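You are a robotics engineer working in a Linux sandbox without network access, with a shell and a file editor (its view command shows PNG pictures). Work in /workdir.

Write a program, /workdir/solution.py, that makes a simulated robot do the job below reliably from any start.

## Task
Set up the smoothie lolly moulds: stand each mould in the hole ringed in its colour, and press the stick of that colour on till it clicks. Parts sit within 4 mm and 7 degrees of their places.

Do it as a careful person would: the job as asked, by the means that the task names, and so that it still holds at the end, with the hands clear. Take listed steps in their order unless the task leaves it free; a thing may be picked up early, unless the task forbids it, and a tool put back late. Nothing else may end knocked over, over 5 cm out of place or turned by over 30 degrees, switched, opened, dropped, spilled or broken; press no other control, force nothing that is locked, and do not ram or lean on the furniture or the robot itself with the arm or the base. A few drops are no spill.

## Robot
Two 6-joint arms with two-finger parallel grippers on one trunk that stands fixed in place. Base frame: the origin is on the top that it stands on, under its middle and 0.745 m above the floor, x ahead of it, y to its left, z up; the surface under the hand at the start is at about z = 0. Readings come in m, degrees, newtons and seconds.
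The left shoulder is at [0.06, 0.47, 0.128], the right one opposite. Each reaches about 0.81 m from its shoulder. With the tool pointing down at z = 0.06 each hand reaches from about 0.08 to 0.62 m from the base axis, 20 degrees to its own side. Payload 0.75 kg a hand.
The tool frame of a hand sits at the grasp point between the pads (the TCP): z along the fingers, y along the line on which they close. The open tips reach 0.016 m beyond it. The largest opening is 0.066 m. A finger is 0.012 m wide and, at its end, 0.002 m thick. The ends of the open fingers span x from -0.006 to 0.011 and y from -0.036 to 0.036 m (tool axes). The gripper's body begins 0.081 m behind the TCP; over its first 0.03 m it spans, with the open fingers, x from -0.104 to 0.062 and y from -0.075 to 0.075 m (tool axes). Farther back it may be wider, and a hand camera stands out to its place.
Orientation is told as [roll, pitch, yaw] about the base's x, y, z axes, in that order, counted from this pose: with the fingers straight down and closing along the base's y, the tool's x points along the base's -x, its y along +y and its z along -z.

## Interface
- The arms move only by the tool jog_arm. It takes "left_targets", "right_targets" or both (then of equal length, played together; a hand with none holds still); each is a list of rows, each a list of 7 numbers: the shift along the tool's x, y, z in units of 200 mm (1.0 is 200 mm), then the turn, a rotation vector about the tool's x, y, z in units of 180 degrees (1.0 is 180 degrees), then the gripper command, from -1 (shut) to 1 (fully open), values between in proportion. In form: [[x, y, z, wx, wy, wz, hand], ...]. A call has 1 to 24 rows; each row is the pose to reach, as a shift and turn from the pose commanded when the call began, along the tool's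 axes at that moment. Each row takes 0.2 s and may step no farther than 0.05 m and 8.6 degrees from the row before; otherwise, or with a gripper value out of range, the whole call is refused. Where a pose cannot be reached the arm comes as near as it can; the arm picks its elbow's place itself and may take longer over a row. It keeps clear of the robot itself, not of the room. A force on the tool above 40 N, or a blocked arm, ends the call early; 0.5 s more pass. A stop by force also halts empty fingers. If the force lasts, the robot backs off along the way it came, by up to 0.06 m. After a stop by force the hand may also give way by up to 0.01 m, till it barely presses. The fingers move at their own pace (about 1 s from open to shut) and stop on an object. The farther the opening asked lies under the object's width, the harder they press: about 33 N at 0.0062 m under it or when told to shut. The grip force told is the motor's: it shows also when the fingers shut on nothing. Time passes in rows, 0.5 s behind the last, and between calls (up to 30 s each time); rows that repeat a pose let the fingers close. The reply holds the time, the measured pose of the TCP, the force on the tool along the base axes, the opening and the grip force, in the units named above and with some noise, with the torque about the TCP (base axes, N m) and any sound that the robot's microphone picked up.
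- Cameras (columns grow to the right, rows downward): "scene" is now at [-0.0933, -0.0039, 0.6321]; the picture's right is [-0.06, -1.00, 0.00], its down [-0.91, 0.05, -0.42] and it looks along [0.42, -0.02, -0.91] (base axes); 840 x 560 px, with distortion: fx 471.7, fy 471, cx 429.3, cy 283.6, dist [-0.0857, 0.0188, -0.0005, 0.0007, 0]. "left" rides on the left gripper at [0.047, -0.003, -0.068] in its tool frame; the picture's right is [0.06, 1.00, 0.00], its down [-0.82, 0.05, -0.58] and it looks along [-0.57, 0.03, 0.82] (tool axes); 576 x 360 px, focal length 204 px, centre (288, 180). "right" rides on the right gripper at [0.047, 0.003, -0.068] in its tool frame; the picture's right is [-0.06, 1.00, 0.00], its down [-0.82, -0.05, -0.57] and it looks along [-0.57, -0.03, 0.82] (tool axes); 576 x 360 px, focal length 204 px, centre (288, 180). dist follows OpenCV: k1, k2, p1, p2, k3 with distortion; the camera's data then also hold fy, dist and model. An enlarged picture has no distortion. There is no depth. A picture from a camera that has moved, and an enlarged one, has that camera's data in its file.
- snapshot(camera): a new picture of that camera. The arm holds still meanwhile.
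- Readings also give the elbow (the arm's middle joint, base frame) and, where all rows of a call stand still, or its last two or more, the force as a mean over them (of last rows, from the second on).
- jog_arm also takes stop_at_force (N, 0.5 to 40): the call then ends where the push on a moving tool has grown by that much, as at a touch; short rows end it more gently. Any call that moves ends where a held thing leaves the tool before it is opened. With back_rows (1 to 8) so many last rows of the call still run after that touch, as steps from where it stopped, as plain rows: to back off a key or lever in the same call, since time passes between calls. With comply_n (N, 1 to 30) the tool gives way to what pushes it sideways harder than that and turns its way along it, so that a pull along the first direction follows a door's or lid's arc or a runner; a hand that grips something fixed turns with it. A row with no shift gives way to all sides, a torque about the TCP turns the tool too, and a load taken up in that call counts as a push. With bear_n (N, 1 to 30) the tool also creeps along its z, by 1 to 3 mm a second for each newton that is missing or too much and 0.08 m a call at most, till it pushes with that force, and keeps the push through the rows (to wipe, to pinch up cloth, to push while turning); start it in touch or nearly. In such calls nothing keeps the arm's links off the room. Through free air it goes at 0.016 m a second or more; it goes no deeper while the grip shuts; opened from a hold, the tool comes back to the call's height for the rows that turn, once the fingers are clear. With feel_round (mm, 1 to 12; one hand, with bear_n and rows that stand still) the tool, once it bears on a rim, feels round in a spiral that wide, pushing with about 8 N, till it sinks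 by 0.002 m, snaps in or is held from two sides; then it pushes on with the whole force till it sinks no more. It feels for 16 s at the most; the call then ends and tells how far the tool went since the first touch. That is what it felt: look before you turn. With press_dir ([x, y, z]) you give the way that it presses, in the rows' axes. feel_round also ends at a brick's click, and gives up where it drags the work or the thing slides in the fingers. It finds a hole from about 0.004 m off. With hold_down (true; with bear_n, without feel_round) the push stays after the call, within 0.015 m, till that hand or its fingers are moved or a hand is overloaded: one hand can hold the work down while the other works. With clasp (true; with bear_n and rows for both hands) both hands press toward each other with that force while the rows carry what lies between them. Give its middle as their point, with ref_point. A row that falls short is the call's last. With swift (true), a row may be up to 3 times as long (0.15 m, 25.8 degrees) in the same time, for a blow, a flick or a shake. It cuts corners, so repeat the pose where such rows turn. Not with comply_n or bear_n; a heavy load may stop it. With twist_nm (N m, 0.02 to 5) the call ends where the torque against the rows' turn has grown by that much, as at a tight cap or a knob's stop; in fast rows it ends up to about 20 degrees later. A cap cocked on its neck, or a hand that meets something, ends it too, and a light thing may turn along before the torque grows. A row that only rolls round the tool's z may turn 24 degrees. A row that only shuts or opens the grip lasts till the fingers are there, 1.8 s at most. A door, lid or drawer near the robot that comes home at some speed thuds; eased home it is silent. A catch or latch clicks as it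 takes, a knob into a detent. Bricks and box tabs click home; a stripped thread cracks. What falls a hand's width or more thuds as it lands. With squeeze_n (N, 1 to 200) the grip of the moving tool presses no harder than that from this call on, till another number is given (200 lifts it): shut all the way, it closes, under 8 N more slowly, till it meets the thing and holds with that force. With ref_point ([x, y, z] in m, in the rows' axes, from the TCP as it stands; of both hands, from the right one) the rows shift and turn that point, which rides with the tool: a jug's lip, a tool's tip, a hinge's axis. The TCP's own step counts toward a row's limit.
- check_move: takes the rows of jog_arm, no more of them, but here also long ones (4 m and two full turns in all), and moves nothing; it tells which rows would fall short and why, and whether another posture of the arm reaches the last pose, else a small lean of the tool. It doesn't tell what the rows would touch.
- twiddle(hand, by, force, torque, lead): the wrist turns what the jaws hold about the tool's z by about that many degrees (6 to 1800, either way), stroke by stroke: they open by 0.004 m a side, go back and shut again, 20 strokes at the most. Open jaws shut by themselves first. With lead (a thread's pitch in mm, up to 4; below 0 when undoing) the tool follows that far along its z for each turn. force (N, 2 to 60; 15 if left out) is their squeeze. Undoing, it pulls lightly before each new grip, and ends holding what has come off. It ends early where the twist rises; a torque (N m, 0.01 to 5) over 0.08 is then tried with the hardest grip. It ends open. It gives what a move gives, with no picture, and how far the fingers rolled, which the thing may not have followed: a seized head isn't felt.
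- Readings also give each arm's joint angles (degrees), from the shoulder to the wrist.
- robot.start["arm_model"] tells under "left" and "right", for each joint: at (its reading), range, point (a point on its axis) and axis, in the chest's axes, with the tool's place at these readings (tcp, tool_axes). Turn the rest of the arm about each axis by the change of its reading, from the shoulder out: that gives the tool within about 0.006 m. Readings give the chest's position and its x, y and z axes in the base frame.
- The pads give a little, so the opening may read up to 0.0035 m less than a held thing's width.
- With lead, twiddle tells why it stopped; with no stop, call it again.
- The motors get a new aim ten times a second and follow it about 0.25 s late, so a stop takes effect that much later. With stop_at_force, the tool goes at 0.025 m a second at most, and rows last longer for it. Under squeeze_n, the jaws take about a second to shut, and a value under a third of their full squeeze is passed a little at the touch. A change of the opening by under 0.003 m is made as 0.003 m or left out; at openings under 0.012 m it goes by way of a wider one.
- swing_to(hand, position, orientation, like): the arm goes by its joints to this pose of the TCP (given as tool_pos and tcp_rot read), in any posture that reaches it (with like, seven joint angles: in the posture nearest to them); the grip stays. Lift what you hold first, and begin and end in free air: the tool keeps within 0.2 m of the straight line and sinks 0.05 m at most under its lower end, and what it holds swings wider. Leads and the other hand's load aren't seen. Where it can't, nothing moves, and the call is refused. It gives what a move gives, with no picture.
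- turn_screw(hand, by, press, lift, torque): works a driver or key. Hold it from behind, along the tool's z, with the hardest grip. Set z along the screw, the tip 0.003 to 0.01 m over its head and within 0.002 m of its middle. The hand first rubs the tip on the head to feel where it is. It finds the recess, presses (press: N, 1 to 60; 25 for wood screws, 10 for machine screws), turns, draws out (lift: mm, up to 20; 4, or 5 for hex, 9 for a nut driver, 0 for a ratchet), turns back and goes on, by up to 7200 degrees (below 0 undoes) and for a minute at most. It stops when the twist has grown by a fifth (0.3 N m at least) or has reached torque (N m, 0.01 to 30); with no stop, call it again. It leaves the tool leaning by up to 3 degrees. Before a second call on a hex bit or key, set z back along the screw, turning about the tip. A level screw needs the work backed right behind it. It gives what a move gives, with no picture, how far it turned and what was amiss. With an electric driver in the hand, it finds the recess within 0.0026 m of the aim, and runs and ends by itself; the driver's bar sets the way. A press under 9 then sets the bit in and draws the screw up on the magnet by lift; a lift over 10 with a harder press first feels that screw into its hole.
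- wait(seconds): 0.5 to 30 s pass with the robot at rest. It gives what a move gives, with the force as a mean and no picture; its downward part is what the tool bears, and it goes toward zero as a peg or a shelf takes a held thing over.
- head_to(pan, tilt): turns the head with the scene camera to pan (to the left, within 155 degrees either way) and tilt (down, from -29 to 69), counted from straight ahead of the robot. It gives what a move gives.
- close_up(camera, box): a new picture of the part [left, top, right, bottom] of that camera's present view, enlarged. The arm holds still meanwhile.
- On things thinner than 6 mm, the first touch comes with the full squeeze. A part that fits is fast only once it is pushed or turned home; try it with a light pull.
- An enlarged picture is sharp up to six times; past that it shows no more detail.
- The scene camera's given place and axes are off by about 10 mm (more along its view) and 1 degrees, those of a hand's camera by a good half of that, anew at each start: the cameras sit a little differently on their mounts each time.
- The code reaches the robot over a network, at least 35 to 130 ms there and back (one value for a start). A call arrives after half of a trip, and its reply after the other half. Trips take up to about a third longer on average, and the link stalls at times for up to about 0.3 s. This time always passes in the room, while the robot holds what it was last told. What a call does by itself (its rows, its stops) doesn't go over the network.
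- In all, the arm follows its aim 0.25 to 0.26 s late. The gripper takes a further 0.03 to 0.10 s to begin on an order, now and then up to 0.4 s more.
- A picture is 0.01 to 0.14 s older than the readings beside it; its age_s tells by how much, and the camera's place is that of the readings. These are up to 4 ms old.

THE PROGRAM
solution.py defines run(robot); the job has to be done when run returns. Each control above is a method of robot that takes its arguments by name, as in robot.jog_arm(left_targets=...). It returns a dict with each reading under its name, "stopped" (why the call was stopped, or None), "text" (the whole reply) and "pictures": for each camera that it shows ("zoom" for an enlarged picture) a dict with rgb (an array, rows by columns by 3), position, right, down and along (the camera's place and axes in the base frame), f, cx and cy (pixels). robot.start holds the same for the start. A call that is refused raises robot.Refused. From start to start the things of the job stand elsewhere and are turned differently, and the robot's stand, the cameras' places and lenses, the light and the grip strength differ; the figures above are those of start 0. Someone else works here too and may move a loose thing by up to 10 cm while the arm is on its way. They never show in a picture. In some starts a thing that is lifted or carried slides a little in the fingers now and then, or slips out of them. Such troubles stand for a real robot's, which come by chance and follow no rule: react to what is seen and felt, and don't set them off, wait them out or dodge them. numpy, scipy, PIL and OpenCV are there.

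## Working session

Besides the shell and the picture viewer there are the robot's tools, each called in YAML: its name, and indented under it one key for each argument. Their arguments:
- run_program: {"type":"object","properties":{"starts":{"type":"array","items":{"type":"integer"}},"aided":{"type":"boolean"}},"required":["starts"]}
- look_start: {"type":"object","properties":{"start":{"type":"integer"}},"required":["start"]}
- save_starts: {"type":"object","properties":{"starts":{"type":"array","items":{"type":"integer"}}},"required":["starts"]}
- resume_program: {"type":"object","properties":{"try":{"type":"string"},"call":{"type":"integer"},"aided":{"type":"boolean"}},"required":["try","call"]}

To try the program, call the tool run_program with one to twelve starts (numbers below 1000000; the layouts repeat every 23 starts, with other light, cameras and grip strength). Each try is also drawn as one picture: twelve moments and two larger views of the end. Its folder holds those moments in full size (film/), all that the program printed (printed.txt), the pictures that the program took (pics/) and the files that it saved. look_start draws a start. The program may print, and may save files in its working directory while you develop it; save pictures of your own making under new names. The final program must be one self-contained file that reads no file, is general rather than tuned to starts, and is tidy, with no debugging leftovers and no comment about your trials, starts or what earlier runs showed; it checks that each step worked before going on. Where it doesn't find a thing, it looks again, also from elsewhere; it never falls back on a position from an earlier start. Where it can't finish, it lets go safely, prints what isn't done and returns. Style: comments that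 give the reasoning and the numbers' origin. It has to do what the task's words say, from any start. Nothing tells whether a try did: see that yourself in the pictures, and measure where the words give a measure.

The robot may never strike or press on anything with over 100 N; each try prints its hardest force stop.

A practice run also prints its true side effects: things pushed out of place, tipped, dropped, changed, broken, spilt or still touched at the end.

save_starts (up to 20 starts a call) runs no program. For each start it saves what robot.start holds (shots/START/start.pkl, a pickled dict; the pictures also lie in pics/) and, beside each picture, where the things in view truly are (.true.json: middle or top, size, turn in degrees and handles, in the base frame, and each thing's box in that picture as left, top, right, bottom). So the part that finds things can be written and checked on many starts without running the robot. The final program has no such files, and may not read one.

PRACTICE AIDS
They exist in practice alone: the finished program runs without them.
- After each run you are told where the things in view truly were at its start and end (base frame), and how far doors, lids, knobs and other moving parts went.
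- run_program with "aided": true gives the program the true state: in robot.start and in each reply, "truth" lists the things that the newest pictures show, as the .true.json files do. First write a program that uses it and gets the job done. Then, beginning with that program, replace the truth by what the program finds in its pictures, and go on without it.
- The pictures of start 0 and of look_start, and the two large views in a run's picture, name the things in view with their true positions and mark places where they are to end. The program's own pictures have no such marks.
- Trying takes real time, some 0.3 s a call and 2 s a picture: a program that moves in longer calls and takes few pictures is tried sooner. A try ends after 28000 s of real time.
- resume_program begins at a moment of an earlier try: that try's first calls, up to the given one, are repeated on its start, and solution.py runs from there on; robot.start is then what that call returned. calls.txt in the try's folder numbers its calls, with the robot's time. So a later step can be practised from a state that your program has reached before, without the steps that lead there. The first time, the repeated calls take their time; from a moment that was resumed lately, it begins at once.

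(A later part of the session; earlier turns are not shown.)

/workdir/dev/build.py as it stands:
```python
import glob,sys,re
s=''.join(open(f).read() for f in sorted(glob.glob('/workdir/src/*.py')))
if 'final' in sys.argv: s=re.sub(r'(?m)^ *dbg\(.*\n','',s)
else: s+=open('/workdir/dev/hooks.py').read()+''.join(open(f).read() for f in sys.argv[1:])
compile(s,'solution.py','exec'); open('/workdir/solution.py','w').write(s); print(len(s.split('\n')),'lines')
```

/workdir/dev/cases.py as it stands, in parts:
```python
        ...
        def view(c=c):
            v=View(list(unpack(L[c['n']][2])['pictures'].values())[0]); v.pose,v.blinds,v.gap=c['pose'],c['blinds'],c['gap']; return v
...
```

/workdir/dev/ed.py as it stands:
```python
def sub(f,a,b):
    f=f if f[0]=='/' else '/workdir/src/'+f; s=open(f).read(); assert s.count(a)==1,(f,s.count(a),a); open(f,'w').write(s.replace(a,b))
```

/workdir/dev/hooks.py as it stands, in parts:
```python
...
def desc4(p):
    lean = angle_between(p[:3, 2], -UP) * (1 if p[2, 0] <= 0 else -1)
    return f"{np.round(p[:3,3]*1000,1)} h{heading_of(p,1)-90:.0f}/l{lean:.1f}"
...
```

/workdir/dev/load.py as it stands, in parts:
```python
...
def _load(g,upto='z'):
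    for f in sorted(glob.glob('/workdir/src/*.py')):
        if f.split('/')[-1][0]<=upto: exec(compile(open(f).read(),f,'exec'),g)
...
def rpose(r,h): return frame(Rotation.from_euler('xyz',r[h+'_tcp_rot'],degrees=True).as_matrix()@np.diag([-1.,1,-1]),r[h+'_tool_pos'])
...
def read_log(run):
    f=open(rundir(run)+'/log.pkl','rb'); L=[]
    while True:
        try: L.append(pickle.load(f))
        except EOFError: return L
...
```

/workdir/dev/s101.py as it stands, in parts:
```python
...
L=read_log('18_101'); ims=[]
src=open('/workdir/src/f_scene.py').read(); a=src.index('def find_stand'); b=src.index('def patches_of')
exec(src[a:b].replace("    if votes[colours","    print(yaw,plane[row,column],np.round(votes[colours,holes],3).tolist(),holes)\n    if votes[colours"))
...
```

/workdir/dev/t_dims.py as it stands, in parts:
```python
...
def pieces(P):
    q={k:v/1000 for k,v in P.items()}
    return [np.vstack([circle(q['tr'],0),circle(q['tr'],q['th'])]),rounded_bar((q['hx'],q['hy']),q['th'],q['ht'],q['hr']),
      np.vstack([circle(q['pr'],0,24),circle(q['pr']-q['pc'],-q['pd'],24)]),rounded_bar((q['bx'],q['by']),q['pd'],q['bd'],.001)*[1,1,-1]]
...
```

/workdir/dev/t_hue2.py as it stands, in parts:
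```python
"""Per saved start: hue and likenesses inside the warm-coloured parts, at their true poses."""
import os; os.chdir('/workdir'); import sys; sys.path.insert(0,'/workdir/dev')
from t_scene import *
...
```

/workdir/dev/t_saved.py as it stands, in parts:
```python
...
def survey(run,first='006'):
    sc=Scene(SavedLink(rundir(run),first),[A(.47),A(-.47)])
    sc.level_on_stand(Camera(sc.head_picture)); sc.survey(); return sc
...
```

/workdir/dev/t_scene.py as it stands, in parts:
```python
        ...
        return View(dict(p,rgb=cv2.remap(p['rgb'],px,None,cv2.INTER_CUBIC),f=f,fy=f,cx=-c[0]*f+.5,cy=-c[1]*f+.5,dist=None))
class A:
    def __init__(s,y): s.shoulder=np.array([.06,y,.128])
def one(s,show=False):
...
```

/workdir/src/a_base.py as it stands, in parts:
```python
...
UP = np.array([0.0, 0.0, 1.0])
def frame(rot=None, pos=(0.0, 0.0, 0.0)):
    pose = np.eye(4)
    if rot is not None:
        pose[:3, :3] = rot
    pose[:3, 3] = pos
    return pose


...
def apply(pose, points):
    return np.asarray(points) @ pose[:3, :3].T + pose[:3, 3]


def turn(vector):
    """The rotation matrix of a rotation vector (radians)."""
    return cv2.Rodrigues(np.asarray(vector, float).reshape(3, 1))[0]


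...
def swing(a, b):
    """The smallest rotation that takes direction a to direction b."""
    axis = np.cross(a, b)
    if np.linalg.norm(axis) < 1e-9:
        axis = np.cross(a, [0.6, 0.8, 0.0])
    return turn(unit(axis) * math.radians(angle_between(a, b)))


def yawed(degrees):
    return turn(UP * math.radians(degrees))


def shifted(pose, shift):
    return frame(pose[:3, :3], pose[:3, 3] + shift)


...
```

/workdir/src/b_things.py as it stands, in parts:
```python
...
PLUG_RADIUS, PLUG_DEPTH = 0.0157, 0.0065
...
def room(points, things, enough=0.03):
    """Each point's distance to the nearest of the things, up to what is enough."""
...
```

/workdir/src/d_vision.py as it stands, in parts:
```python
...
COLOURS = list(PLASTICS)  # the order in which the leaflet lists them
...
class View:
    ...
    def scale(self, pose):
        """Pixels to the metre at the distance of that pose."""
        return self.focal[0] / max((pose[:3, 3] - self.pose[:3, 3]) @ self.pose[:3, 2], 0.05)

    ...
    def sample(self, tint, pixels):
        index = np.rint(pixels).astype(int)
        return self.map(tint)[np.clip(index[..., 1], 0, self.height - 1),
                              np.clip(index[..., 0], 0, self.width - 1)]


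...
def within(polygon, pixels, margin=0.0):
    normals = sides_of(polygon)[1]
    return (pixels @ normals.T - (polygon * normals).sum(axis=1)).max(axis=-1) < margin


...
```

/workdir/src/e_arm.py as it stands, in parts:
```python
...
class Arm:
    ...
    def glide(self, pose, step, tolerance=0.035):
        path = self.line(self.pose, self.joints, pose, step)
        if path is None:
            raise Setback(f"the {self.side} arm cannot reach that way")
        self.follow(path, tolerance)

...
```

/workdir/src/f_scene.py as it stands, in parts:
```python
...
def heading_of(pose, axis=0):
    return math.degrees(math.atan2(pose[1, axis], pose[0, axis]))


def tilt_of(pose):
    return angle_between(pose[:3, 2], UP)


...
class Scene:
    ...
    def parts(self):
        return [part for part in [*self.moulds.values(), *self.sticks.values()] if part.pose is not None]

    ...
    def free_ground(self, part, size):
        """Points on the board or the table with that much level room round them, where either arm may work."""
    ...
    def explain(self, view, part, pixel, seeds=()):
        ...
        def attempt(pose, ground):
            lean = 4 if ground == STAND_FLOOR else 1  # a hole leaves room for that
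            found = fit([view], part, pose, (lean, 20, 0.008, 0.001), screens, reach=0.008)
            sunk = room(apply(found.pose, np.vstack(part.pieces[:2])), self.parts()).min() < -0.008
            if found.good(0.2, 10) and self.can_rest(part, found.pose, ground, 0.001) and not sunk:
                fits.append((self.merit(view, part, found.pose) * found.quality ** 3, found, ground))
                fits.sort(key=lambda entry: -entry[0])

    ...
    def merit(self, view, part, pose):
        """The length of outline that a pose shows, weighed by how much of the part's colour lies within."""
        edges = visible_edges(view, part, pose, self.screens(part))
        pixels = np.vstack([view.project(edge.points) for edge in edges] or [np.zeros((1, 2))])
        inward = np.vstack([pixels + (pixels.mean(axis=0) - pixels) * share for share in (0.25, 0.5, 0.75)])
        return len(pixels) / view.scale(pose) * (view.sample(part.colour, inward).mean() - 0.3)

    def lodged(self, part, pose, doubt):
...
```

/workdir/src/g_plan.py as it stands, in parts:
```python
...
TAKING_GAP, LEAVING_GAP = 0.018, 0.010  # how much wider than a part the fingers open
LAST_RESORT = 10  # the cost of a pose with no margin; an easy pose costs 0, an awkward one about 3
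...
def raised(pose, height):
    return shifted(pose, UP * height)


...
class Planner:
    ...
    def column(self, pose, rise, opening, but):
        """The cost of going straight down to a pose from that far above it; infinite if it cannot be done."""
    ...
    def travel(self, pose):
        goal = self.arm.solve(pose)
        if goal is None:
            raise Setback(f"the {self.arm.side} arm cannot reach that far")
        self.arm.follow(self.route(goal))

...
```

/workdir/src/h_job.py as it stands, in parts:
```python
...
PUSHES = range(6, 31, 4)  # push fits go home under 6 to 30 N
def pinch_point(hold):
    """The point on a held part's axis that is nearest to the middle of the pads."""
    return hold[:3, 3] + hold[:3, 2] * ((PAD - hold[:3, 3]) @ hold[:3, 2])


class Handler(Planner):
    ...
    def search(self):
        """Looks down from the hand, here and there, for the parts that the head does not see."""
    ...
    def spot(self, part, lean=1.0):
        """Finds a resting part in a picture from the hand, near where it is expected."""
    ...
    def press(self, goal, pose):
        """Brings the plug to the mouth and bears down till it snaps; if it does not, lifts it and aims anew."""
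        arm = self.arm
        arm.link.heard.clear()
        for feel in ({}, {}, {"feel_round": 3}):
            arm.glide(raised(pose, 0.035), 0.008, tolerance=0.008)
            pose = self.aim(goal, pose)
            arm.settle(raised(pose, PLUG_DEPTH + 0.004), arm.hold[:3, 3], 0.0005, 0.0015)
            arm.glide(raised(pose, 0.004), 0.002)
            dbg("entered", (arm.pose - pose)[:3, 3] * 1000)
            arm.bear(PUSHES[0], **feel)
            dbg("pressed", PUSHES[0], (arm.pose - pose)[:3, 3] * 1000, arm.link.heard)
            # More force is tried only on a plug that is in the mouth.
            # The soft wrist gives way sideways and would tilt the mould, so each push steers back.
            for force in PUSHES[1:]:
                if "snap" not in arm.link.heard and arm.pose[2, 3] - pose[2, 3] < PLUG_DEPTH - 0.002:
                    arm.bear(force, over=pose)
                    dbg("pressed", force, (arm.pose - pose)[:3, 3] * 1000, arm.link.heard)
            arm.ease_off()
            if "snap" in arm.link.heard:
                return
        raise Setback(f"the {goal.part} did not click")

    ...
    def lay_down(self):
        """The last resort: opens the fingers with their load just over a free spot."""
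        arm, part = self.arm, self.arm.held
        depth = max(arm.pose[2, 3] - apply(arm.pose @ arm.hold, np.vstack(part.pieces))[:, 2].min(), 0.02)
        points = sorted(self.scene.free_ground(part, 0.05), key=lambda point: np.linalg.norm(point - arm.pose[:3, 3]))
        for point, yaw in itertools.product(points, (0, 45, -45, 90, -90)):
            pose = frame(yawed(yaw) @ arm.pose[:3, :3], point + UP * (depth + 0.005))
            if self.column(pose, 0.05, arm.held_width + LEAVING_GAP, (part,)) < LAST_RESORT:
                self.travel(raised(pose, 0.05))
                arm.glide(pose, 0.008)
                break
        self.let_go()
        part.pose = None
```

```bash
cd /workdir; cp -r src dev/src_v8; cd dev; cat > /tmp/e.py <<'E'
import sys; sys.path.insert(0,'/workdir/dev')
from ed import sub
sub('f_scene.py','''        """The length of outline that a pose shows, weighed by how much of the part's colour lies within."""
''','''        """The length of outline that a pose shows, weighed by how much of the part's colour lies within.

        Orange is also a little like yellow, so each pixel counts only for the colour that it is most like.
        """
''')
sub('f_scene.py','''        return len(pixels) / view.scale(pose) * (view.sample(part.colour, inward).mean() - 0.3)
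''','''        own, most = view.sample(part.colour, inward), np.max([view.sample(other, inward) for other in COLOURS], axis=0)
        return len(pixels) / view.scale(pose) * (np.mean(own * (own >= most)) - 0.3)
''')
sub('f_scene.py','''            sunk = room(apply(found.pose, np.vstack(part.pieces[:2])), self.parts()).min() < -0.008
''','''            sunk = room(apply(found.pose, np.vstack([*part.pieces[:2], part.middle])), self.parts()).min() < -0.008
''')
sub('h_job.py','''            # More force is tried only on a plug that is in the mouth.
            # The soft wrist gives way sideways and would tilt the mould, so each push steers back.
            for force in PUSHES[1:]:
                if "snap" not in arm.link.heard and arm.pose[2, 3] - pose[2, 3] < PLUG_DEPTH - 0.002:
''','''            # More force is tried only on a plug that is in the mouth: not on its rim, nor far down in an empty hole.
            # The soft wrist gives way sideways and would tilt the mould, so each push steers back.
            for force in PUSHES[1:]:
                if "snap" not in arm.link.heard and -0.02 < arm.pose[2, 3] - pose[2, 3] < PLUG_DEPTH - 0.002:
''')
sub('h_job.py','''        """The last resort: opens the fingers with their load just over a free spot."""
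        arm, part = self.arm, self.arm.held
        depth = max(arm.pose[2, 3] - apply(arm.pose @ arm.hold, np.vstack(part.pieces))[:, 2].min(), 0.02)
        points = sorted(self.scene.free_ground(part, 0.05), key=lambda point: np.linalg.norm(point - arm.pose[:3, 3]))
        for point, yaw in itertools.product(points, (0, 45, -45, 90, -90)):
            pose = frame(yawed(yaw) @ arm.pose[:3, :3], point + UP * (depth + 0.005))
            if self.column(pose, 0.05, arm.held_width + LEAVING_GAP, (part,)) < LAST_RESORT:
                self.travel(raised(pose, 0.05))
                arm.glide(pose, 0.008)
                break
''','''        """The last resort: opens the fingers with their load just over a free spot.

        A mould that hangs askew is first let down onto its side: it turns between the pads, about its lowest point.
        """
        arm, part, tool = self.arm, self.arm.held, self.arm.pose
        held, sinks = tool @ arm.hold, [np.zeros(3)]
        lowest = min(apply(held, np.vstack(part.pieces)), key=lambda point: point[2])
        if part.kind == "mould" and tilt_of(held) > 20:
            lying = yawed(heading_of(held, 2)) @ turn([0, math.radians(part.rests[1][0]), 0])
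            lever = apply(tool, pinch_point(arm.hold)) - lowest
            sinks.insert(0, swing(held[:3, 2], lying[:, 2]) @ lever - lever)
        points = sorted(self.scene.free_ground(part, 0.05), key=lambda point: np.linalg.norm(point - tool[:3, 3]))
        for sink, point, yaw in itertools.product(sinks, points, (0, 45, -45, 90, -90)):
            pose = frame(yawed(yaw) @ tool[:3, :3], point + UP * (max(tool[2, 3] - lowest[2] + sink[2], 0.02) + 0.005))
            if self.column(pose, 0.05 - sink[2], arm.held_width + LEAVING_GAP, (part,)) < LAST_RESORT:
                touching = shifted(pose, -yawed(yaw) @ sink)
                self.travel(raised(touching, 0.05))
                arm.glide(touching, 0.008)
                arm.glide(pose, 0.004)
                break
''')
E
python3 /tmp/e.py; for r in 32_5003 32_5011; do python3 t_saved.py $r | grep -E "locate (yellow|orange) mould"; done; grep -h "pressed" ../runs/02[5-9]*/dbg.txt ../runs/03[01]*/dbg.txt | python3 -c "
import sys,re,numpy as np
z=[float(re.search(r'pressed \d+ \[(.*?)\]',l)[1].split()[2]) for l in sys.stdin]; print(len(z),np.percentile(z,[0,1,10,50,90,100]))"
```

```text
locate yellow mould q0.60 n58 [ 0.4 -0.1  0.1] 0.011914510945192669 3
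locate orange mould q0.93 n300 [0.2 0.2 0.1] 0.05092604073242468 12
locate yellow mould q0.79 n79 [ 0.3 -0.   0.1] 0.028976560703958487 4
locate orange mould q0.94 n326 [0.1 0.3 0.1] 0.054037541821509126 11
305 [-0.7  -0.5  -0.1   0.6   1.26  3.6 ]
```

save_starts:
  starts: [5000,5001,5002,5003,5004,5005,5006,5007,5008,5009,5010,5011]

```text
shots/5000: start.pkl, pics/000_scene.true.json, pics/000_right.true.json, pics/000_left.true.json
shots/5001: start.pkl, pics/000_scene.true.json, pics/000_right.true.json, pics/000_left.true.json
shots/5002: start.pkl, pics/000_scene.true.json, pics/000_right.true.json, pics/000_left.true.json
shots/5003: start.pkl, pics/000_scene.true.json, pics/000_right.true.json, pics/000_left.true.json
shots/5004: start.pkl, pics/000_scene.true.json, pics/000_right.true.json, pics/000_left.true.json
shots/5005: start.pkl, pics/000_scene.true.json, pics/000_right.true.json, pics/000_left.true.json
shots/5006: start.pkl, pics/000_scene.true.json, pics/000_right.true.json, pics/000_left.true.json
shots/5007: start.pkl, pics/000_scene.true.json, pics/000_right.true.json, pics/000_left.true.json
shots/5008: start.pkl, pics/000_scene.true.json, pics/000_right.true.json, pics/000_left.true.json
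shots/5009: start.pkl, pics/000_scene.true.json, pics/000_right.true.json, pics/000_left.true.json
shots/5010: start.pkl, pics/000_scene.true.json, pics/000_right.true.json, pics/000_left.true.json
shots/5011: start.pkl, pics/000_scene.true.json, pics/000_right.true.json, pics/000_left.true.json
```

```bash
cd /workdir; export OMP_NUM_THREADS=1 OPENBLAS_NUM_THREADS=1; S=$(ls shots | sort -n); A=$(echo "$S" | awk 'NR%2'); B=$(echo "$S" | awk '!(NR%2)'); python3 dev/t_scene.py $A > /tmp/a.txt 2>&1 & python3 dev/t_scene.py $B > /tmp/b.txt 2>&1; wait; cat /tmp/a.txt /tmp/b.txt | wc -l; sort -n /tmp/a.txt /tmp/b.txt | grep -E "MISS|BAD|Error|stand"
```

```text
Still running in the background as job /tmp/bash_jobs.1000/5c901b341d28 (pid 11216).
```

```bash
cat /tmp/bash_jobs.1000/5c901b341d28/stdout; sort -n /tmp/a.txt /tmp/b.txt | tail -14
```

```text
49
    self.track_stand(camera)
    self.track_stand(camera)
    stand, was = self.stand, self.stand.pose
    stand, was = self.stand, self.stand.pose
    try: sc.level_on_stand(Camera(sc.head_picture)); sc.survey()
    try: sc.level_on_stand(Camera(sc.head_picture)); sc.survey()
  File "/workdir/src/f_scene.py", line 133, in track_stand
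  File "/workdir/src/f_scene.py", line 133, in track_stand
0 MISS orange stick err 0.7 pics 35 t 54.7
AttributeError: 'NoneType' object has no attribute 'pose'
AttributeError: 'NoneType' object has no attribute 'pose'
1 MISS orange stick err 0.5 pics 55 t 73.6
2 MISS orange stick [lying 82/168] err 0.7 pics 34 t 50.8
6 MISS orange stick err 0.7 pics 36 t 42.9
8 BAD blue mould [ 3.  4. -6.] tilt 2/0 [lying 96/10] err 0.6 pics 41 t 49.2
9 MISS orange stick err 0.9 pics 38 t 48.9
10 MISS orange stick [lying 178/-88] err 0.7 pics 32 t 48.3
14 MISS orange stick err 0.7 pics 31 t 36.6
15 MISS orange stick [lying 90/5] err 0.6 pics 37 t 50.0
18 BAD orange stick [ 27. -14. -37.] tilt 108/0 [lying -10/64] [lying 92/6] err 0.9 pics 37 t 53.0
22 MISS orange stick [lying -173/-100] MISS green mould err 0.7 pics 46 t 65.7
24 MISS orange stick err 0.9 pics 51 t 67.5
7 [lying 83/5] err 0.9 pics 28 t 33.1
8 BAD blue mould [ 3.  4. -6.] tilt 2/0 [lying 96/10] err 0.6 pics 41 t 49.2
9 MISS orange stick err 0.9 pics 38 t 48.9
10 MISS orange stick [lying 178/-88] err 0.7 pics 32 t 48.3
11 err 0.6 pics 27 t 34.3
12 [lying 79/-10] err 0.7 pics 37 t 44.3
13 [lying 102/12] err 0.9 pics 20 t 24.1
14 MISS orange stick err 0.7 pics 31 t 36.6
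15 MISS orange stick [lying 90/5] err 0.6 pics 37 t 50.0
16 [lying -178/91] [lying 87/-8] err 0.9 pics 20 t 21.4
18 BAD orange stick [ 27. -14. -37.] tilt 108/0 [lying -10/64] [lying 92/6] err 0.9 pics 37 t 53.0
20 err 0.7 pics 26 t 35.7
22 MISS orange stick [lying -173/-100] MISS green mould err 0.7 pics 46 t 65.7
24 MISS orange stick err 0.9 pics 51 t 67.5
```

```bash
cd /workdir; export OMP_NUM_THREADS=1 OPENBLAS_NUM_THREADS=1; sed -i "s#glob.glob('/workdir/src/\*.py')#glob.glob(__import__('os').environ.get('SRC','/workdir/src')+'/*.py')#" dev/load.py; sed -i 's/try: sc.level_on_stand(Camera(sc.head_picture)); sc.survey()/try:\n        if not sc.level_on_stand(Camera(sc.head_picture)): print(s,"no stand"); return\n        sc.survey()/' dev/t_scene.py; SRC=/workdir/dev/src_v8 python3 dev/t_scene.py 0 2 6 9 & cat > dev/q.py <<'E'
import os; os.chdir('/workdir')
from t_scene import *
import load
def dbg(*a):
    if a[0]=='locate': print(*[ (f'q{x.quality:.2f} n{x.count} {np.round(x.pose[:3,3]*1000)}' if isinstance(x,Fit) else x) for x in a])
load.dbg=dbg
one(6)
E
python3 dev/q.py; wait
```

```text
locate purple stick q0.92 n44 [ 326. -151.   84.] 0.02702371471415516 2
locate blue stick q1.00 n48 [ 251. -152.   84.] 0.032794488857709254 2
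locate green stick q0.98 n52 [ 177. -233.   84.] 0.036157334093139135 2
locate yellow stick q0.87 n46 [ 177. -153.   83.] 0.02513287704047351 2
locate orange stick q0.71 n35 [ 331. -233.   83.] 0.009420194359242072 3
locate red stick q0.98 n50 [ 253. -232.   84.] 0.03313892995204116 3
locate purple mould q0.77 n73 [392. 284.  86.] 0.03280678994602609 2
locate blue mould q0.87 n90 [183. 229.  98.] 0.03996007990773819 2
locate green mould q0.81 n78 [390. 354.  86.] 0.03782542673400214 2
locate yellow mould q0.93 n93 [247. 203.  98.] 0.05749323515360204 3
locate orange mould q0.91 n102 [ 81. 283.  86.] 0.05161850457587184 12
locate red mould q0.83 n68 [337. -42.  98.] 0.029971114328661813 3
locate orange stick q0.71 n35 [ 331. -233.   83.] 0.009420194359242072 2
6 MISS orange stick err 0.7 pics 36 t 38.5
0 MISS orange stick BAD yellow mould [-243.  266.  -12.] tilt 0/0 err 0.8 pics 28 t 39.2
2 MISS orange stick [lying 82/168] err 0.7 pics 35 t 47.8
6 MISS orange stick err 0.7 pics 37 t 42.0
9 MISS orange stick err 0.9 pics 38 t 51.9
```

```bash
cd /workdir; export OMP_NUM_THREADS=1 OPENBLAS_NUM_THREADS=1; python3 - <<'E'
p='/workdir/dev/t_scene.py'; s=open(p).read()
s=s.replace("class A:\n","""import load
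_f=load.fit
def _scaled(views,*a,**k):
    f=_f(views,*a,**k)
    if views[-1].dist is None and not isinstance(a[0],Stand): f.count=int(f.count*2.6); f.sought=int(f.sought*2.6)
    return f
load.fit=_scaled
class A:
""",1); open(p,'w').write(s)
E
S=$(ls shots | sort -n); A=$(echo "$S" | awk 'NR%2'); B=$(echo "$S" | awk '!(NR%2)'); python3 dev/t_scene.py $A > /tmp/a.txt 2>&1 & python3 dev/t_scene.py $B > /tmp/b.txt 2>&1; wait; cat /tmp/a.txt /tmp/b.txt | wc -l; sort -n /tmp/a.txt /tmp/b.txt | grep -E "MISS|BAD|Error|stand"
```

```text
Still running in the background as job /tmp/bash_jobs.1000/5396b5682d77 (pid 11290).
```

```bash
cat /tmp/a.txt /tmp/b.txt | wc -l; sort -n /tmp/a.txt /tmp/b.txt | grep -E "MISS|BAD|Error|stand"
```

```text
66
1 BAD orange stick [ 28. -14. -37.] tilt 109/0 err 0.6 pics 41 t 59.4
8 BAD blue mould [ 3.  4. -6.] tilt 2/0 [lying 96/10] err 0.6 pics 36 t 48.9
17 no stand
18 BAD orange stick [ 27. -14. -37.] tilt 108/0 [lying -10/64] [lying 92/6] err 0.9 pics 31 t 46.2
22 [lying -173/-100] MISS green mould err 0.7 pics 35 t 56.6
24 BAD orange stick [ 29. -16. -37.] tilt 109/0 err 0.9 pics 37 t 58.7
26 no stand
27 BAD green mould [ 4.  4. -5.] tilt 0/0 [lying 90/16] err 0.7 pics 24 t 32.4
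29 no stand
31 no stand
32 no stand
38 BAD green mould [ 6.  2. -6.] tilt 2/0 [lying 90/5] err 1.0 pics 28 t 38.0
39 [lying -178/91] [lying 87/-8] BAD red mould [ 6.  0. -6.] tilt 1/0 err 1.1 pics 24 t 33.2
101 no stand
1003 BAD yellow mould [ 51.  -4. -37.] tilt 85/0 err 1.0 pics 44 t 64.0
1004 BAD green mould [ 6.  2. -6.] tilt 2/0 BAD orange mould [ 0. -7. -0.] tilt 85/85 err 0.9 pics 42 t 60.5
1006 BAD purple mould [20. 12. -6.] tilt 113/0 err 0.7 pics 31 t 45.7
1007 BAD orange stick [ 27. -14. -37.] tilt 109/0 [lying -10/64] [lying 92/6] err 0.6 pics 25 t 36.4
1008 BAD red mould [ 52.  -3. -37.] tilt 85/0 err 0.6 pics 16 t 23.2
1010 no stand
1012 BAD green mould [18. 11. -5.] tilt 118/0 err 0.7 pics 35 t 45.5
1015 BAD green mould [ 3.  4. -5.] tilt 1/0 err 0.8 pics 34 t 56.7
1017 BAD purple mould [ 5.  2. -6.] tilt 2/0 BAD green mould [ 5.  5. -6.] tilt 1/0 err 1.1 pics 33 t 41.1
1019 BAD orange mould [-20.   8.  -0.] tilt 85/85 err 0.8 pics 25 t 33.6
1022 no stand
```

```bash
kill -- -$(cat /tmp/bash_jobs.1000/5396b5682d77/pid); cd /workdir; ls runs | wc -l; ls runs/*/pics/006_scene.png | wc -l; cat > dev/t_first.py <<'E'
"""First survey of every saved try; results to a pickle."""
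import io,contextlib
from t_saved import *
import load
out={}
def dbg(*a):
    if a[0]=='locate': LOG[str(a[1])]=(a[3],a[2].quality if a[2] else 0,a[4])
load.dbg=dbg
for f in sorted(glob.glob('/workdir/runs/*/pics/006_scene.png'))[::-1]:
    d=f.split('/')[3]; LOG={}
    if int(d[:3])<int(sys.argv[2]): break
    buf=io.StringIO()
    try:
        with contextlib.redirect_stdout(buf): sc=survey(d[:3]+'_'+d[9:])
    except Exception as e: print(d,repr(e)); continue
    out[d]=({str(p):p.pose for p in [*sc.moulds.values(),*sc.sticks.values()]},LOG,buf.getvalue().count('made up'),buf.getvalue().count('zoom'))
    pickle.dump(out,open(sys.argv[1],'wb'))
E
cd dev; export OMP_NUM_THREADS=1 OPENBLAS_NUM_THREADS=1; SRC=/workdir/dev/src_v8 python3 t_first.py /tmp/old.pkl 15 & python3 t_first.py /tmp/new.pkl 15; wait
```

```text
102
78
Still running in the background as job /tmp/bash_jobs.1000/70f8047e3b07 (pid 11860).
```

```bash
cd /workdir; cat > dev/t_first2.py <<'E'
import pickle,numpy as np,sys
np.set_printoptions(precision=3,suppress=True,linewidth=200)
O,N=[pickle.load(open(f,'rb')) for f in sys.argv[1:3]]; K=[k for k in N if k in O]; print(len(K))
for k in K:
    for p in N[k][0]:
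        a,b=O[k][0][p],N[k][0][p]
        if a is None or b is None or np.abs(a-b)[:3,3].max()>.002 or a[:3,2]@b[:3,2]<.99: print(k,p,*[None if x is None else (np.round(x[:3,3]*1000),round(x[2,2],2)) for x in (a,b)],O[k][1][p],N[k][1][p])
for p in N[K[0]][0]: print(p,*[np.percentile([D[k][1][p][0] for k in K],[0,10,50]) for D in (O,N)])
print('zooms',[sum(D[k][3] for k in K) for D in (O,N)])
E
sleep 500; python3 dev/t_first2.py /tmp/old.pkl /tmp/new.pkl
```

```text
31
032_start5011 yellow mould (array([ 97., 345.,  87.]), np.float64(1.0)) (array([345., -22.,  98.]), np.float64(1.0)) (np.float64(0.02086559104286782), 0.9135446685878963, 7) (np.float64(0.028976560703958487), 0.79, 4)
032_start5003 yellow mould (array([152., 192.,  87.]), np.float64(1.0)) (array([ 391., -147.,   98.]), np.float64(1.0)) (np.float64(0.024586482438466), 0.9256965944272446, 4) (np.float64(0.011914510945192669), 0.6041666666666666, 3)
028_start2021 yellow mould (array([103., 352.,  87.]), np.float64(1.0)) (array([351., -15.,  98.]), np.float64(1.0)) (np.float64(0.012124846826487845), 0.9088235294117647, 3) (np.float64(0.04846618652238023), 0.9209726443768997, 2)
purple mould [0.012 0.015 0.032] [0.012 0.015 0.032]
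blue mould [0.022 0.023 0.041] [0.022 0.023 0.041]
green mould [0.013 0.015 0.044] [0.013 0.015 0.044]
yellow mould [0.012 0.044 0.051] [0.012 0.045 0.051]
orange mould [0.02  0.022 0.043] [0.02  0.022 0.045]
red mould [0.044 0.048 0.056] [0.044 0.048 0.056]
purple stick [0.024 0.024 0.029] [0.024 0.024 0.029]
blue stick [0.023 0.024 0.029] [0.023 0.024 0.029]
green stick [0.027 0.032 0.036] [0.027 0.032 0.036]
yellow stick [0.023 0.024 0.026] [0.023 0.024 0.026]
orange stick [0.023 0.023 0.027] [0.019 0.022 0.024]
red stick [0.029 0.032 0.034] [0.029 0.032 0.034]
zooms [995, 1013]
```

```bash
cd /workdir; python3 dev/build.py; wc -l solution.py; awk 'length>120' src/*.py; echo $((3029%23)) $((3052%23)) $((3075%23)) $((3033%23))
```

```text
2236 lines
2235 solution.py
16 16 16 20
```

run_program:
  starts: [3006,3029,3052,3033]
  aided: true

```text
start 3006: the program ran to its end; ended at 813 s after 600 calls; force stops 0; side effects: none; picture: runs/034_start3006/film.png
truly, at the start (base frame, m): red lolly mould middle [0.355, 0.085, 0.055], turned 87.0 degrees; orange lolly mould middle [0.181, 0.391, 0.018], turned -8.0 degrees; yellow lolly mould middle [0.355, 0.004, 0.055], turned -36.0 degrees; green lolly mould middle [0.317, 0.255, 0.055], turned -173.0 degrees; blue lolly mould middle [0.062, 0.194, 0.018], turned 91.0 degrees; purple lolly mould middle [0.39, 0.344, 0.043], turned 92.0 degrees; red lolly stick middle [0.246, -0.235, 0.076], turned -102.0 degrees; orange lolly stick middle [0.321, -0.235, 0.076], turned -79.0 degrees; yellow lolly stick middle [0.171, -0.155, 0.076], turned -86.0 degrees; green lolly stick middle [0.171, -0.235, 0.076], turned -93.0 degrees; blue lolly stick middle [0.246, -0.155, 0.076], turned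 -100.0 degrees; purple lolly stick middle [0.321, -0.155, 0.076], turned -77.0 degrees; green towel middle [0.311, -0.518, 0.021], its own corners [[0.351, -0.607, 0.001], [0.276, -0.605, 0.004], [0.221, -0.576, 0.003], [0.349, -0.442, 0.002]], 21% lying open; lolly leaflet middle [0.511, 0.0, 0.133], turned -89.0 degrees; lolly stand middle [0.226, 0.02, 0.037], turned -90.0 degrees; grey drying board middle [0.246, 0.02, 0.039], turned -90.0 degrees
truly, at the end (base frame, m): red lolly mould middle [0.192, 0.088, 0.061], turned 12.0 degrees; orange lolly mould middle [0.192, 0.02, 0.061], turned 31.0 degrees; yellow lolly mould middle [0.192, -0.048, 0.061], turned 28.0 degrees; green lolly mould middle [0.26, 0.087, 0.061], turned 165.0 degrees; blue lolly mould middle [0.261, 0.021, 0.061], turned 133.0 degrees; purple lolly mould middle [0.261, -0.048, 0.061], turned 27.0 degrees; red lolly stick middle [0.192, 0.088, 0.097], turned -89.0 degrees; orange lolly stick middle [0.192, 0.02, 0.097], turned -90.0 degrees; yellow lolly stick middle [0.192, -0.048, 0.097], turned -90.0 degrees; green lolly stick middle [0.26, 0.087, 0.097], turned -90.0 degrees; blue lolly stick middle [0.261, 0.021, 0.097], turned -90.0 degrees; purple lolly stick middle [0.261, -0.048, 0.097], turned -90.0 degrees; green towel middle [0.311, -0.518, 0.021], its own corners [[0.351, -0.607, 0.001], [0.276, -0.605, 0.004], [0.221, -0.576, 0.003], [0.349, -0.442, 0.002]], 21% lying open
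the orange mould cannot be set down there as it sits in the fingers
there is no place to put the orange mould down
All six moulds stand in their holes, their sticks clicked on.

start 3029: the program ran to its end; ended at 740 s after 488 calls; force stops 0; side effects: none; picture: runs/034_start3029/film.png
truly, at the start (base frame, m): red lolly mould middle [0.355, 0.085, 0.055], turned 87.0 degrees; orange lolly mould middle [0.181, 0.391, 0.018], turned -8.0 degrees; yellow lolly mould middle [0.355, 0.004, 0.055], turned -36.0 degrees; green lolly mould middle [0.317, 0.255, 0.055], turned -173.0 degrees; blue lolly mould middle [0.062, 0.194, 0.018], turned 91.0 degrees; purple lolly mould middle [0.39, 0.344, 0.043], turned 92.0 degrees; red lolly stick middle [0.246, -0.235, 0.076], turned -102.0 degrees; orange lolly stick middle [0.321, -0.235, 0.076], turned -79.0 degrees; yellow lolly stick middle [0.171, -0.155, 0.076], turned -86.0 degrees; green lolly stick middle [0.171, -0.235, 0.076], turned -93.0 degrees; blue lolly stick middle [0.246, -0.155, 0.076], turned -100.0 degrees; purple lolly stick middle [0.321, -0.155, 0.076], turned -77.0 degrees; green towel middle [0.311, -0.518, 0.021], its own corners [[0.351, -0.607, 0.001], [0.276, -0.605, 0.004], [0.221, -0.576, 0.003], [0.349, -0.442, 0.002]], 21% lying open; lolly leaflet middle [0.511, 0.0, 0.133], turned -89.0 degrees; lolly stand middle [0.226, 0.02, 0.037], turned -90.0 degrees; grey drying board middle [0.246, 0.02, 0.039], turned -90.0 degrees
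truly, at the end (base frame, m): red lolly mould middle [0.192, 0.089, 0.061], turned 41.0 degrees; orange lolly mould middle [0.192, 0.021, 0.061], turned 45.0 degrees; yellow lolly mould middle [0.191, -0.048, 0.061], turned 43.0 degrees; green lolly mould middle [0.261, 0.087, 0.061], turned 166.0 degrees; blue lolly mould middle [0.259, 0.02, 0.061], turned 136.0 degrees; purple lolly mould middle [0.26, -0.047, 0.061], turned 36.0 degrees; red lolly stick middle [0.192, 0.089, 0.097], turned -89.0 degrees; orange lolly stick middle [0.192, 0.021, 0.097], turned -91.0 degrees; yellow lolly stick middle [0.191, -0.048, 0.097], turned -91.0 degrees; green lolly stick middle [0.261, 0.087, 0.097], turned -90.0 degrees; blue lolly stick middle [0.259, 0.02, 0.097], turned -90.0 degrees; purple lolly stick middle [0.26, -0.047, 0.097], turned -90.0 degrees; green towel middle [0.311, -0.518, 0.021], its own corners [[0.351, -0.607, 0.001], [0.276, -0.605, 0.004], [0.221, -0.576, 0.003], [0.349, -0.442, 0.002]], 21% lying open
All six moulds stand in their holes, their sticks clicked on.

start 3052: the program ran to its end; ended at 712 s after 484 calls; force stops 0; side effects: none; picture: runs/034_start3052/film.png
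truly, at the start (base frame, m): red lolly mould middle [0.355, 0.085, 0.055], turned 87.0 degrees; orange lolly mould middle [0.181, 0.391, 0.018], turned -8.0 degrees; yellow lolly mould middle [0.355, 0.004, 0.055], turned -36.0 degrees; green lolly mould middle [0.317, 0.255, 0.055], turned -173.0 degrees; blue lolly mould middle [0.062, 0.194, 0.018], turned 91.0 degrees; purple lolly mould middle [0.39, 0.344, 0.043], turned 92.0 degrees; red lolly stick middle [0.246, -0.235, 0.076], turned -102.0 degrees; orange lolly stick middle [0.321, -0.235, 0.076], turned -79.0 degrees; yellow lolly stick middle [0.171, -0.155, 0.076], turned -86.0 degrees; green lolly stick middle [0.171, -0.235, 0.076], turned -93.0 degrees; blue lolly stick middle [0.246, -0.155, 0.076], turned -100.0 degrees; purple lolly stick middle [0.321, -0.155, 0.076], turned -77.0 degrees; green towel middle [0.311, -0.518, 0.021], its own corners [[0.351, -0.607, 0.001], [0.276, -0.605, 0.004], [0.221, -0.576, 0.003], [0.349, -0.442, 0.002]], 21% lying open; lolly stand middle [0.226, 0.02, 0.037], turned -90.0 degrees; lolly leaflet middle [0.511, 0.0, 0.133], turned -89.0 degrees; grey drying board middle [0.246, 0.02, 0.039], turned -90.0 degrees
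truly, at the end (base frame, m): red lolly mould middle [0.193, 0.088, 0.061], turned 44.0 degrees; orange lolly mould middle [0.193, 0.021, 0.061], turned 45.0 degrees; yellow lolly mould middle [0.192, -0.048, 0.061], turned 38.0 degrees; green lolly mould middle [0.259, 0.089, 0.061], turned 161.0 degrees; blue lolly mould middle [0.26, 0.02, 0.061], turned 150.0 degrees; purple lolly mould middle [0.261, -0.048, 0.061], turned 16.0 degrees; red lolly stick middle [0.193, 0.088, 0.097], turned -89.0 degrees; orange lolly stick middle [0.193, 0.021, 0.097], turned -90.0 degrees; yellow lolly stick middle [0.192, -0.048, 0.097], turned -90.0 degrees; green lolly stick middle [0.259, 0.089, 0.097], turned -90.0 degrees; blue lolly stick middle [0.26, 0.02, 0.097], turned -90.0 degrees; purple lolly stick middle [0.261, -0.048, 0.097], turned -90.0 degrees; green towel middle [0.311, -0.518, 0.021], its own corners [[0.351, -0.607, 0.001], [0.276, -0.605, 0.004], [0.221, -0.576, 0.003], [0.349, -0.442, 0.002]], 21% lying open
All six moulds stand in their holes, their sticks clicked on.

start 3033: the program ran to its end; ended at 590 s after 410 calls; force stops 0; side effects: none; picture: runs/034_start3033/film.png
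truly, at the start (base frame, m): red lolly mould middle [0.341, 0.078, 0.055], turned -169.0 degrees; orange lolly mould middle [0.105, 0.352, 0.043], turned 88.0 degrees; yellow lolly mould middle [0.348, -0.02, 0.055], turned 136.0 degrees; green lolly mould middle [0.382, 0.353, 0.043], turned -57.0 degrees; blue lolly mould middle [0.19, 0.191, 0.055], turned -123.0 degrees; purple lolly mould middle [0.36, 0.25, 0.055], turned -118.0 degrees; red lolly stick middle [0.246, -0.235, 0.076], turned -102.0 degrees; orange lolly stick middle [0.321, -0.235, 0.076], turned -79.0 degrees; yellow lolly stick middle [0.171, -0.155, 0.076], turned -86.0 degrees; green lolly stick middle [0.171, -0.235, 0.076], turned -93.0 degrees; blue lolly stick middle [0.246, -0.155, 0.076], turned -100.0 degrees; purple lolly stick middle [0.321, -0.155, 0.076], turned -77.0 degrees; green towel middle [0.311, -0.518, 0.021], its own corners [[0.351, -0.607, 0.001], [0.276, -0.605, 0.004], [0.221, -0.576, 0.003], [0.349, -0.442, 0.002]], 21% lying open; lolly stand middle [0.226, 0.02, 0.037], turned -90.0 degrees; grey drying board middle [0.246, 0.02, 0.039], turned -90.0 degrees; lolly leaflet middle [0.504, -0.059, 0.133], turned -91.0 degrees
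truly, at the end (base frame, m): red lolly mould middle [0.193, 0.089, 0.061], turned 114.0 degrees; orange lolly mould middle [0.192, 0.02, 0.061], turned 172.0 degrees; yellow lolly mould middle [0.192, -0.047, 0.061], turned -138.0 degrees; green lolly mould middle [0.261, 0.089, 0.061], turned -100.0 degrees; blue lolly mould middle [0.261, 0.021, 0.061], turned -129.0 degrees; purple lolly mould middle [0.26, -0.047, 0.061], turned -176.0 degrees; red lolly stick middle [0.193, 0.089, 0.097], turned -91.0 degrees; orange lolly stick middle [0.192, 0.02, 0.097], turned -91.0 degrees; yellow lolly stick middle [0.192, -0.047, 0.097], turned -90.0 degrees; green lolly stick middle [0.261, 0.089, 0.097], turned -90.0 degrees; blue lolly stick middle [0.261, 0.021, 0.097], turned -90.0 degrees; purple lolly stick middle [0.26, -0.047, 0.097], turned -90.0 degrees; green towel middle [0.311, -0.518, 0.021], its own corners [[0.351, -0.607, 0.001], [0.276, -0.605, 0.004], [0.221, -0.576, 0.003], [0.349, -0.442, 0.002]], 21% lying open
All six moulds stand in their holes, their sticks clicked on.
```

```bash
cd /workdir; grep -A1 -B6 -A8 "cannot be set down" runs/034_start3006/dbg.txt | cut -c1-200;  grep -A9 "carry orange-mould" runs/034_start3006/dbg.txt | tail -12 | cut -c1-200; for s in 3029 3052; do grep -A5 -m1 "carry orange-mould" runs/034_start$s/dbg.txt | cut -c1-200; done; python3 dev/t_first2.py /tmp/old.pkl /tmp/new.pkl
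```

```text
[241 p69] carry orange-mould left 4.558 [187.7 366.4  24.1] h-95/l-30.0 [325.3 382.2  21.6] h-135/l95.0
[244 p70] spot orange-mould q0.99 n120 d[-0.4  0.6  0.2] tilt85.9 TRUE-err[-1.1  0.1  0.5] t85
[246 p71] spot orange-mould q0.99 n163 d[0.1 0.2 0.4] tilt85.7 TRUE-err[-0.9  0.3  0.8] t85
[251 p71] at grasp [-0.3  0.4 -0.2]
[252 p71] gripped 0.0304 21.2
[254 p72] hold orange-mould q0.94 n147 d[ -0.3  -3.2 -22.3] tilt112.8 TRUE-err[-0.5 -0.7  0.6] t112 [38.8  0.1 52.2] h-179/l-143.1
[254 p72] SETBACK the orange mould cannot be set down there as it sits in the fingers
[257 p73] hold orange-mould q0.95 n148 d[ 0.  -0.1 -0.1] tilt113.0 TRUE-err[-0.1 -1.   1. ] t112 [38.7  0.1 52.2] h-179/l-143.3
[257 p73] SETBACK there is no place to put the orange mould down
[267 p75] stand q1.00 n425 [ 0. -0. -0.]
[268 p76] confirm purple-mould q1.00 n230 d[-1.2  0.  -0. ] tilt0.2 TRUE-err[-0.1  0.4  0.4] t0
[269 p77] confirm blue-mould q1.00 n225 d[-0.7 -0.7 -0.2] tilt0.3 TRUE-err[-0.3  0.1  0.4] t0
[270 p78] confirm green-mould q0.95 n216 d[-0.7 -0.4  0.3] tilt0.3 TRUE-err[0.1 0.1 0.4] t0
[271 p79] confirm yellow-mould q0.98 n221 d[-0.4  0.1  0.3] tilt0.4 TRUE-err[-0.4 -0.2  0.4] t0
[272 p80] confirm red-mould q0.97 n297 d[-0.5 -0.1  0.6] tilt0.2 TRUE-err[-2.  -0.3  1.8] t0
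[317 p91] set down [-0.4  0.2 -0.7]
[320 p92] spot orange-mould q0.98 n153 d[-0.  -0.4 -0.3] tilt0.2 TRUE-err[-0.9 -0.3 -0.3] t0
[345 p92] carry orange-mould left 0.2513 [204.9 251.8  92.3] h-60/l12.0 [196.5  14.5 104. ] h-1/l-180.0
[348 p93] spot orange-mould q0.98 n157 d[1.  0.4 1. ] tilt0.4 TRUE-err[-0.3  0.3  0.7] t0
[350 p94] spot orange-mould q0.98 n196 d[-0.1 -0.1  0.2] tilt0.4 TRUE-err[-0.3  0.2  0.9] t0
[352 p94] at grasp [-0.9  0.4 -0.9]
[353 p94] gripped 0.0362 21.1
[355 p95] hold orange-mould q0.95 n190 d[ 0.5 -1.  -0.6] tilt1.7 TRUE-err[ 0.1 -0.5  0.3] t1 [ 0.6 -0.1 -5. ] h58/l-12.5
[357 p96] hold orange-mould q0.90 n181 d[0.1 0.1 0.1] tilt0.7 TRUE-err[-0.2  0.   0.1] t0 [ 0.7 -0.  -5.2] h58/l-12.7
[357 p96] goal stand q1.00 n122 d[ 0.4 -0.1  0.7] tilt0.0
[357 p96] over goal [-0.1  0.2 -1.3]
[359 p97] hold orange-mould q0.98 n163 d[0.  0.1 0.1] tilt0.0 TRUE-err[ 0.7 -0.   0.2] t1 [ 0.8 -0.1 -5.2] h58/l-12.9
[205 p70] carry orange-mould left 12.08 [167.8 369.3  24.5] h-93/l-30.0 [364.9 339.1  21.6] h-90/l95.0
[208 p71] spot orange-mould q0.99 n114 d[ 0.7  0.9 -0.1] tilt86.1 TRUE-err[0.1 0.1 0.7] t85
[210 p72] spot orange-mould q0.99 n152 d[-0.3  0.2 -0.2] tilt86.0 TRUE-err[-0.2  0.3  0.5] t85
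[215 p72] at grasp [ 0.4 -0.6 -0.4]
[216 p72] gripped 0.0304 23.1
[218 p73] hold orange-mould q0.97 n141 d[  0.5   0.2 -10.2] tilt97.6 TRUE-err[0.9 0.2 0.6] t98 [46.4  0.6 42.5] h-179/l-127.7
[223 p69] carry orange-mould left 4.601 [187.4 365.4  23.8] h-94/l-30.0 [325.  369.3  21.6] h-90/l95.0
[226 p70] spot orange-mould q1.00 n110 d[-0.1  1.4  0.5] tilt85.7 TRUE-err[-0.7  0.9  0.7] t85
[228 p71] spot orange-mould q0.99 n144 d[-0.2  0.  -0.2] tilt85.7 TRUE-err[-0.8  1.   0.5] t85
[229 p71] at grasp [-0.3 -0.4  0.8]
[230 p71] gripped 0.0295 33.1
[232 p72] hold orange-mould q0.97 n153 d[  0.4   0.5 -10.7] tilt97.2 TRUE-err[-0.5  0.3 -0.5] t98 [47.2  0.2 41.2] h-179/l-127.1
65
032_start5011 yellow mould (array([ 97., 345.,  87.]), np.float64(1.0)) (array([345., -22.,  98.]), np.float64(1.0)) (np.float64(0.02086559104286782), 0.9135446685878963, 7) (np.float64(0.028976560703958487), 0.79, 4)
032_start5003 yellow mould (array([152., 192.,  87.]), np.float64(1.0)) (array([ 391., -147.,   98.]), np.float64(1.0)) (np.float64(0.024586482438466), 0.9256965944272446, 4) (np.float64(0.011914510945192669), 0.6041666666666666, 3)
028_start2021 yellow mould (array([103., 352.,  87.]), np.float64(1.0)) (array([351., -15.,  98.]), np.float64(1.0)) (np.float64(0.012124846826487845), 0.9088235294117647, 3) (np.float64(0.04846618652238023), 0.9209726443768997, 2)
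025_start1097 orange mould None (array([181., 430.,  22.]), np.float64(0.07)) (0.003, 0, 9) (np.float64(0.008834856051516736), 0.7923728813559322, 8)
025_start1097 orange stick None None (0.003, 0, 9) (0.003, 0, 7)
018_start110 orange mould None None (0.003, 0, 11) (0.003, 0, 11)
purple mould [0.012 0.016 0.032] [0.012 0.016 0.032]
blue mould [0.022 0.035 0.042] [0.022 0.035 0.042]
green mould [0.013 0.019 0.045] [0.013 0.019 0.045]
yellow mould [0.012 0.042 0.052] [0.012 0.044 0.052]
orange mould [0.003 0.022 0.05 ] [0.003 0.022 0.05 ]
red mould [0.039 0.047 0.055] [0.039 0.047 0.055]
purple stick [0.024 0.025 0.029] [0.024 0.025 0.029]
blue stick [0.023 0.025 0.03 ] [0.023 0.025 0.03 ]
green stick [0.027 0.032 0.036] [0.027 0.032 0.036]
yellow stick [0.023 0.024 0.027] [0.023 0.024 0.027]
orange stick [0.003 0.023 0.026] [0.003 0.02  0.024]
red stick [0.028 0.032 0.035] [0.028 0.032 0.035]
zooms [2064, 2070]
```

```bash
cd /workdir/dev; cat > q.py <<'E'
from load import *
L=read_log('34_3006')
for i in range(253,268):
    n,k,r=L[i]
    t=[t for t in r.get('truth') or [] if t['name']=='orange lolly mould']
    if t and n!='check_move': print(i,n,desc4(rpose(r,'left')),r['left_width'],t[0]['centre'],t[0]['tilt'],r.get('heard'),r['left_wrist_force'])
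E
python3 q.py; python3 t_saved.py 25_1097 | grep -B9 "locate orange" | cut -c1-100 | head -60; grep "locate orange" ../runs/025_start1097/dbg.txt ../runs/018_start110/dbg.txt | cut -c1-170; cat ../runs/025_start1097/printed.txt ../runs/018_start110/printed.txt
```

```text
253 jog_arm [176.3 371.6 177.7] h-91/l-28.6 0.0304 [0.18, 0.394, 0.171] 112 None [0.1, -1.2, -6.3]
   zoom 009_zoom.png 2
locate blue stick q0.94 n168 [ 0.2 -0.2  0.1] 0.030777402128549288 3
   zoom 010_zoom.png 2
locate green stick q0.95 n180 [ 0.2 -0.2  0.1] 0.03457574872866065 2
   zoom 011_zoom.png 2
locate yellow stick q0.93 n161 [ 0.2 -0.2  0.1] 0.025113095483204464 3
   zoom 014_zoom.png 3
   zoom 016_zoom.png 11
   zoom made up [680.1 206.4]
locate orange stick None 0.003 9
--
locate yellow mould q0.95 n315 [0.4 0.  0.1] 0.045345315211653754 6
   zoom made up [280.9 223.7]
   zoom 016_zoom.png 9
   zoom 024_zoom.png 1
   zoom made up [596. 149.]
   zoom made up [675. 205.]
   zoom made up [325. 359.]
   zoom made up [427. 420.]
   zoom 022_zoom.png 10
locate orange mould q0.79 n187 [0.2 0.4 0. ] 0.008834856051516736 8
--
locate red mould q0.94 n313 [0.4 0.1 0.1] 0.05498583096936879 3
   zoom 014_zoom.png 3
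   zoom made up [389.4 139.6]
   zoom 032_zoom.png 4
   zoom made up [596. 149.]
   zoom made up [675. 205.]
   zoom made up [325. 359.]
   zoom made up [427. 420.]
   zoom 022_zoom.png 10
locate orange stick None 0.003 7
../runs/025_start1097/dbg.txt:[13 p11] locate orange-stick None 0 10
../runs/025_start1097/dbg.txt:[22 p20] locate orange-mould q0.75 n176 tilt85.5 TRUE-err[-1.1 -0.8  0.5] t85 0.01284 10
../runs/025_start1097/dbg.txt:[26 p24] locate orange-stick None 0 9
../runs/025_start1097/dbg.txt:[67 p46] locate orange-stick None 0 10
../runs/025_start1097/dbg.txt:[70 p49] locate orange-stick None 0 10
../runs/025_start1097/dbg.txt:[75 p53] locate orange-stick q0.78 n135 tilt0.6 TRUE-err[-2.4 -0.2 -0.6] t0 0.01031 12
../runs/018_start110/dbg.txt:[11 p9] locate orange-stick q0.90 n167 tilt0.5 TRUE-err[ 0.1  0.1 -0.8] t0 0.01937 7
../runs/018_start110/dbg.txt:[19 p17] locate orange-mould None 0 10
../runs/018_start110/dbg.txt:[23 p21] locate orange-mould None 0 10
../runs/018_start110/dbg.txt:[65 p43] locate orange-mould q0.72 n166 tilt85.2 TRUE-err[-1.  -2.7  0.2] t85 0.01229 10
All six moulds stand in their holes, with their sticks clicked on.
All six moulds stand in their holes, with their sticks clicked on.Traceback (most recent call last):
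  File "/workdir/dev/q.py", line 6, in <module>
    if t and n!='check_move': print(i,n,desc4(rpose(r,'left')),r['left_width'],t[0]['centre'],t[0]['tilt'],r.get('heard'),r['left_wrist_force'])
                                              ~~~~~^^^^^^^^^^
  File "/workdir/dev/load.py", line 7, in rpose
    def rpose(r,h): return frame(Rotation.from_euler('xyz',r[h+'_tcp_rot'],degrees=True).as_matrix()@np.diag([-1.,1,-1]),r[h+'_tool_pos'])
                                                           ~^^^^^^^^^^^^^^
KeyError: 'left_tcp_rot'
```

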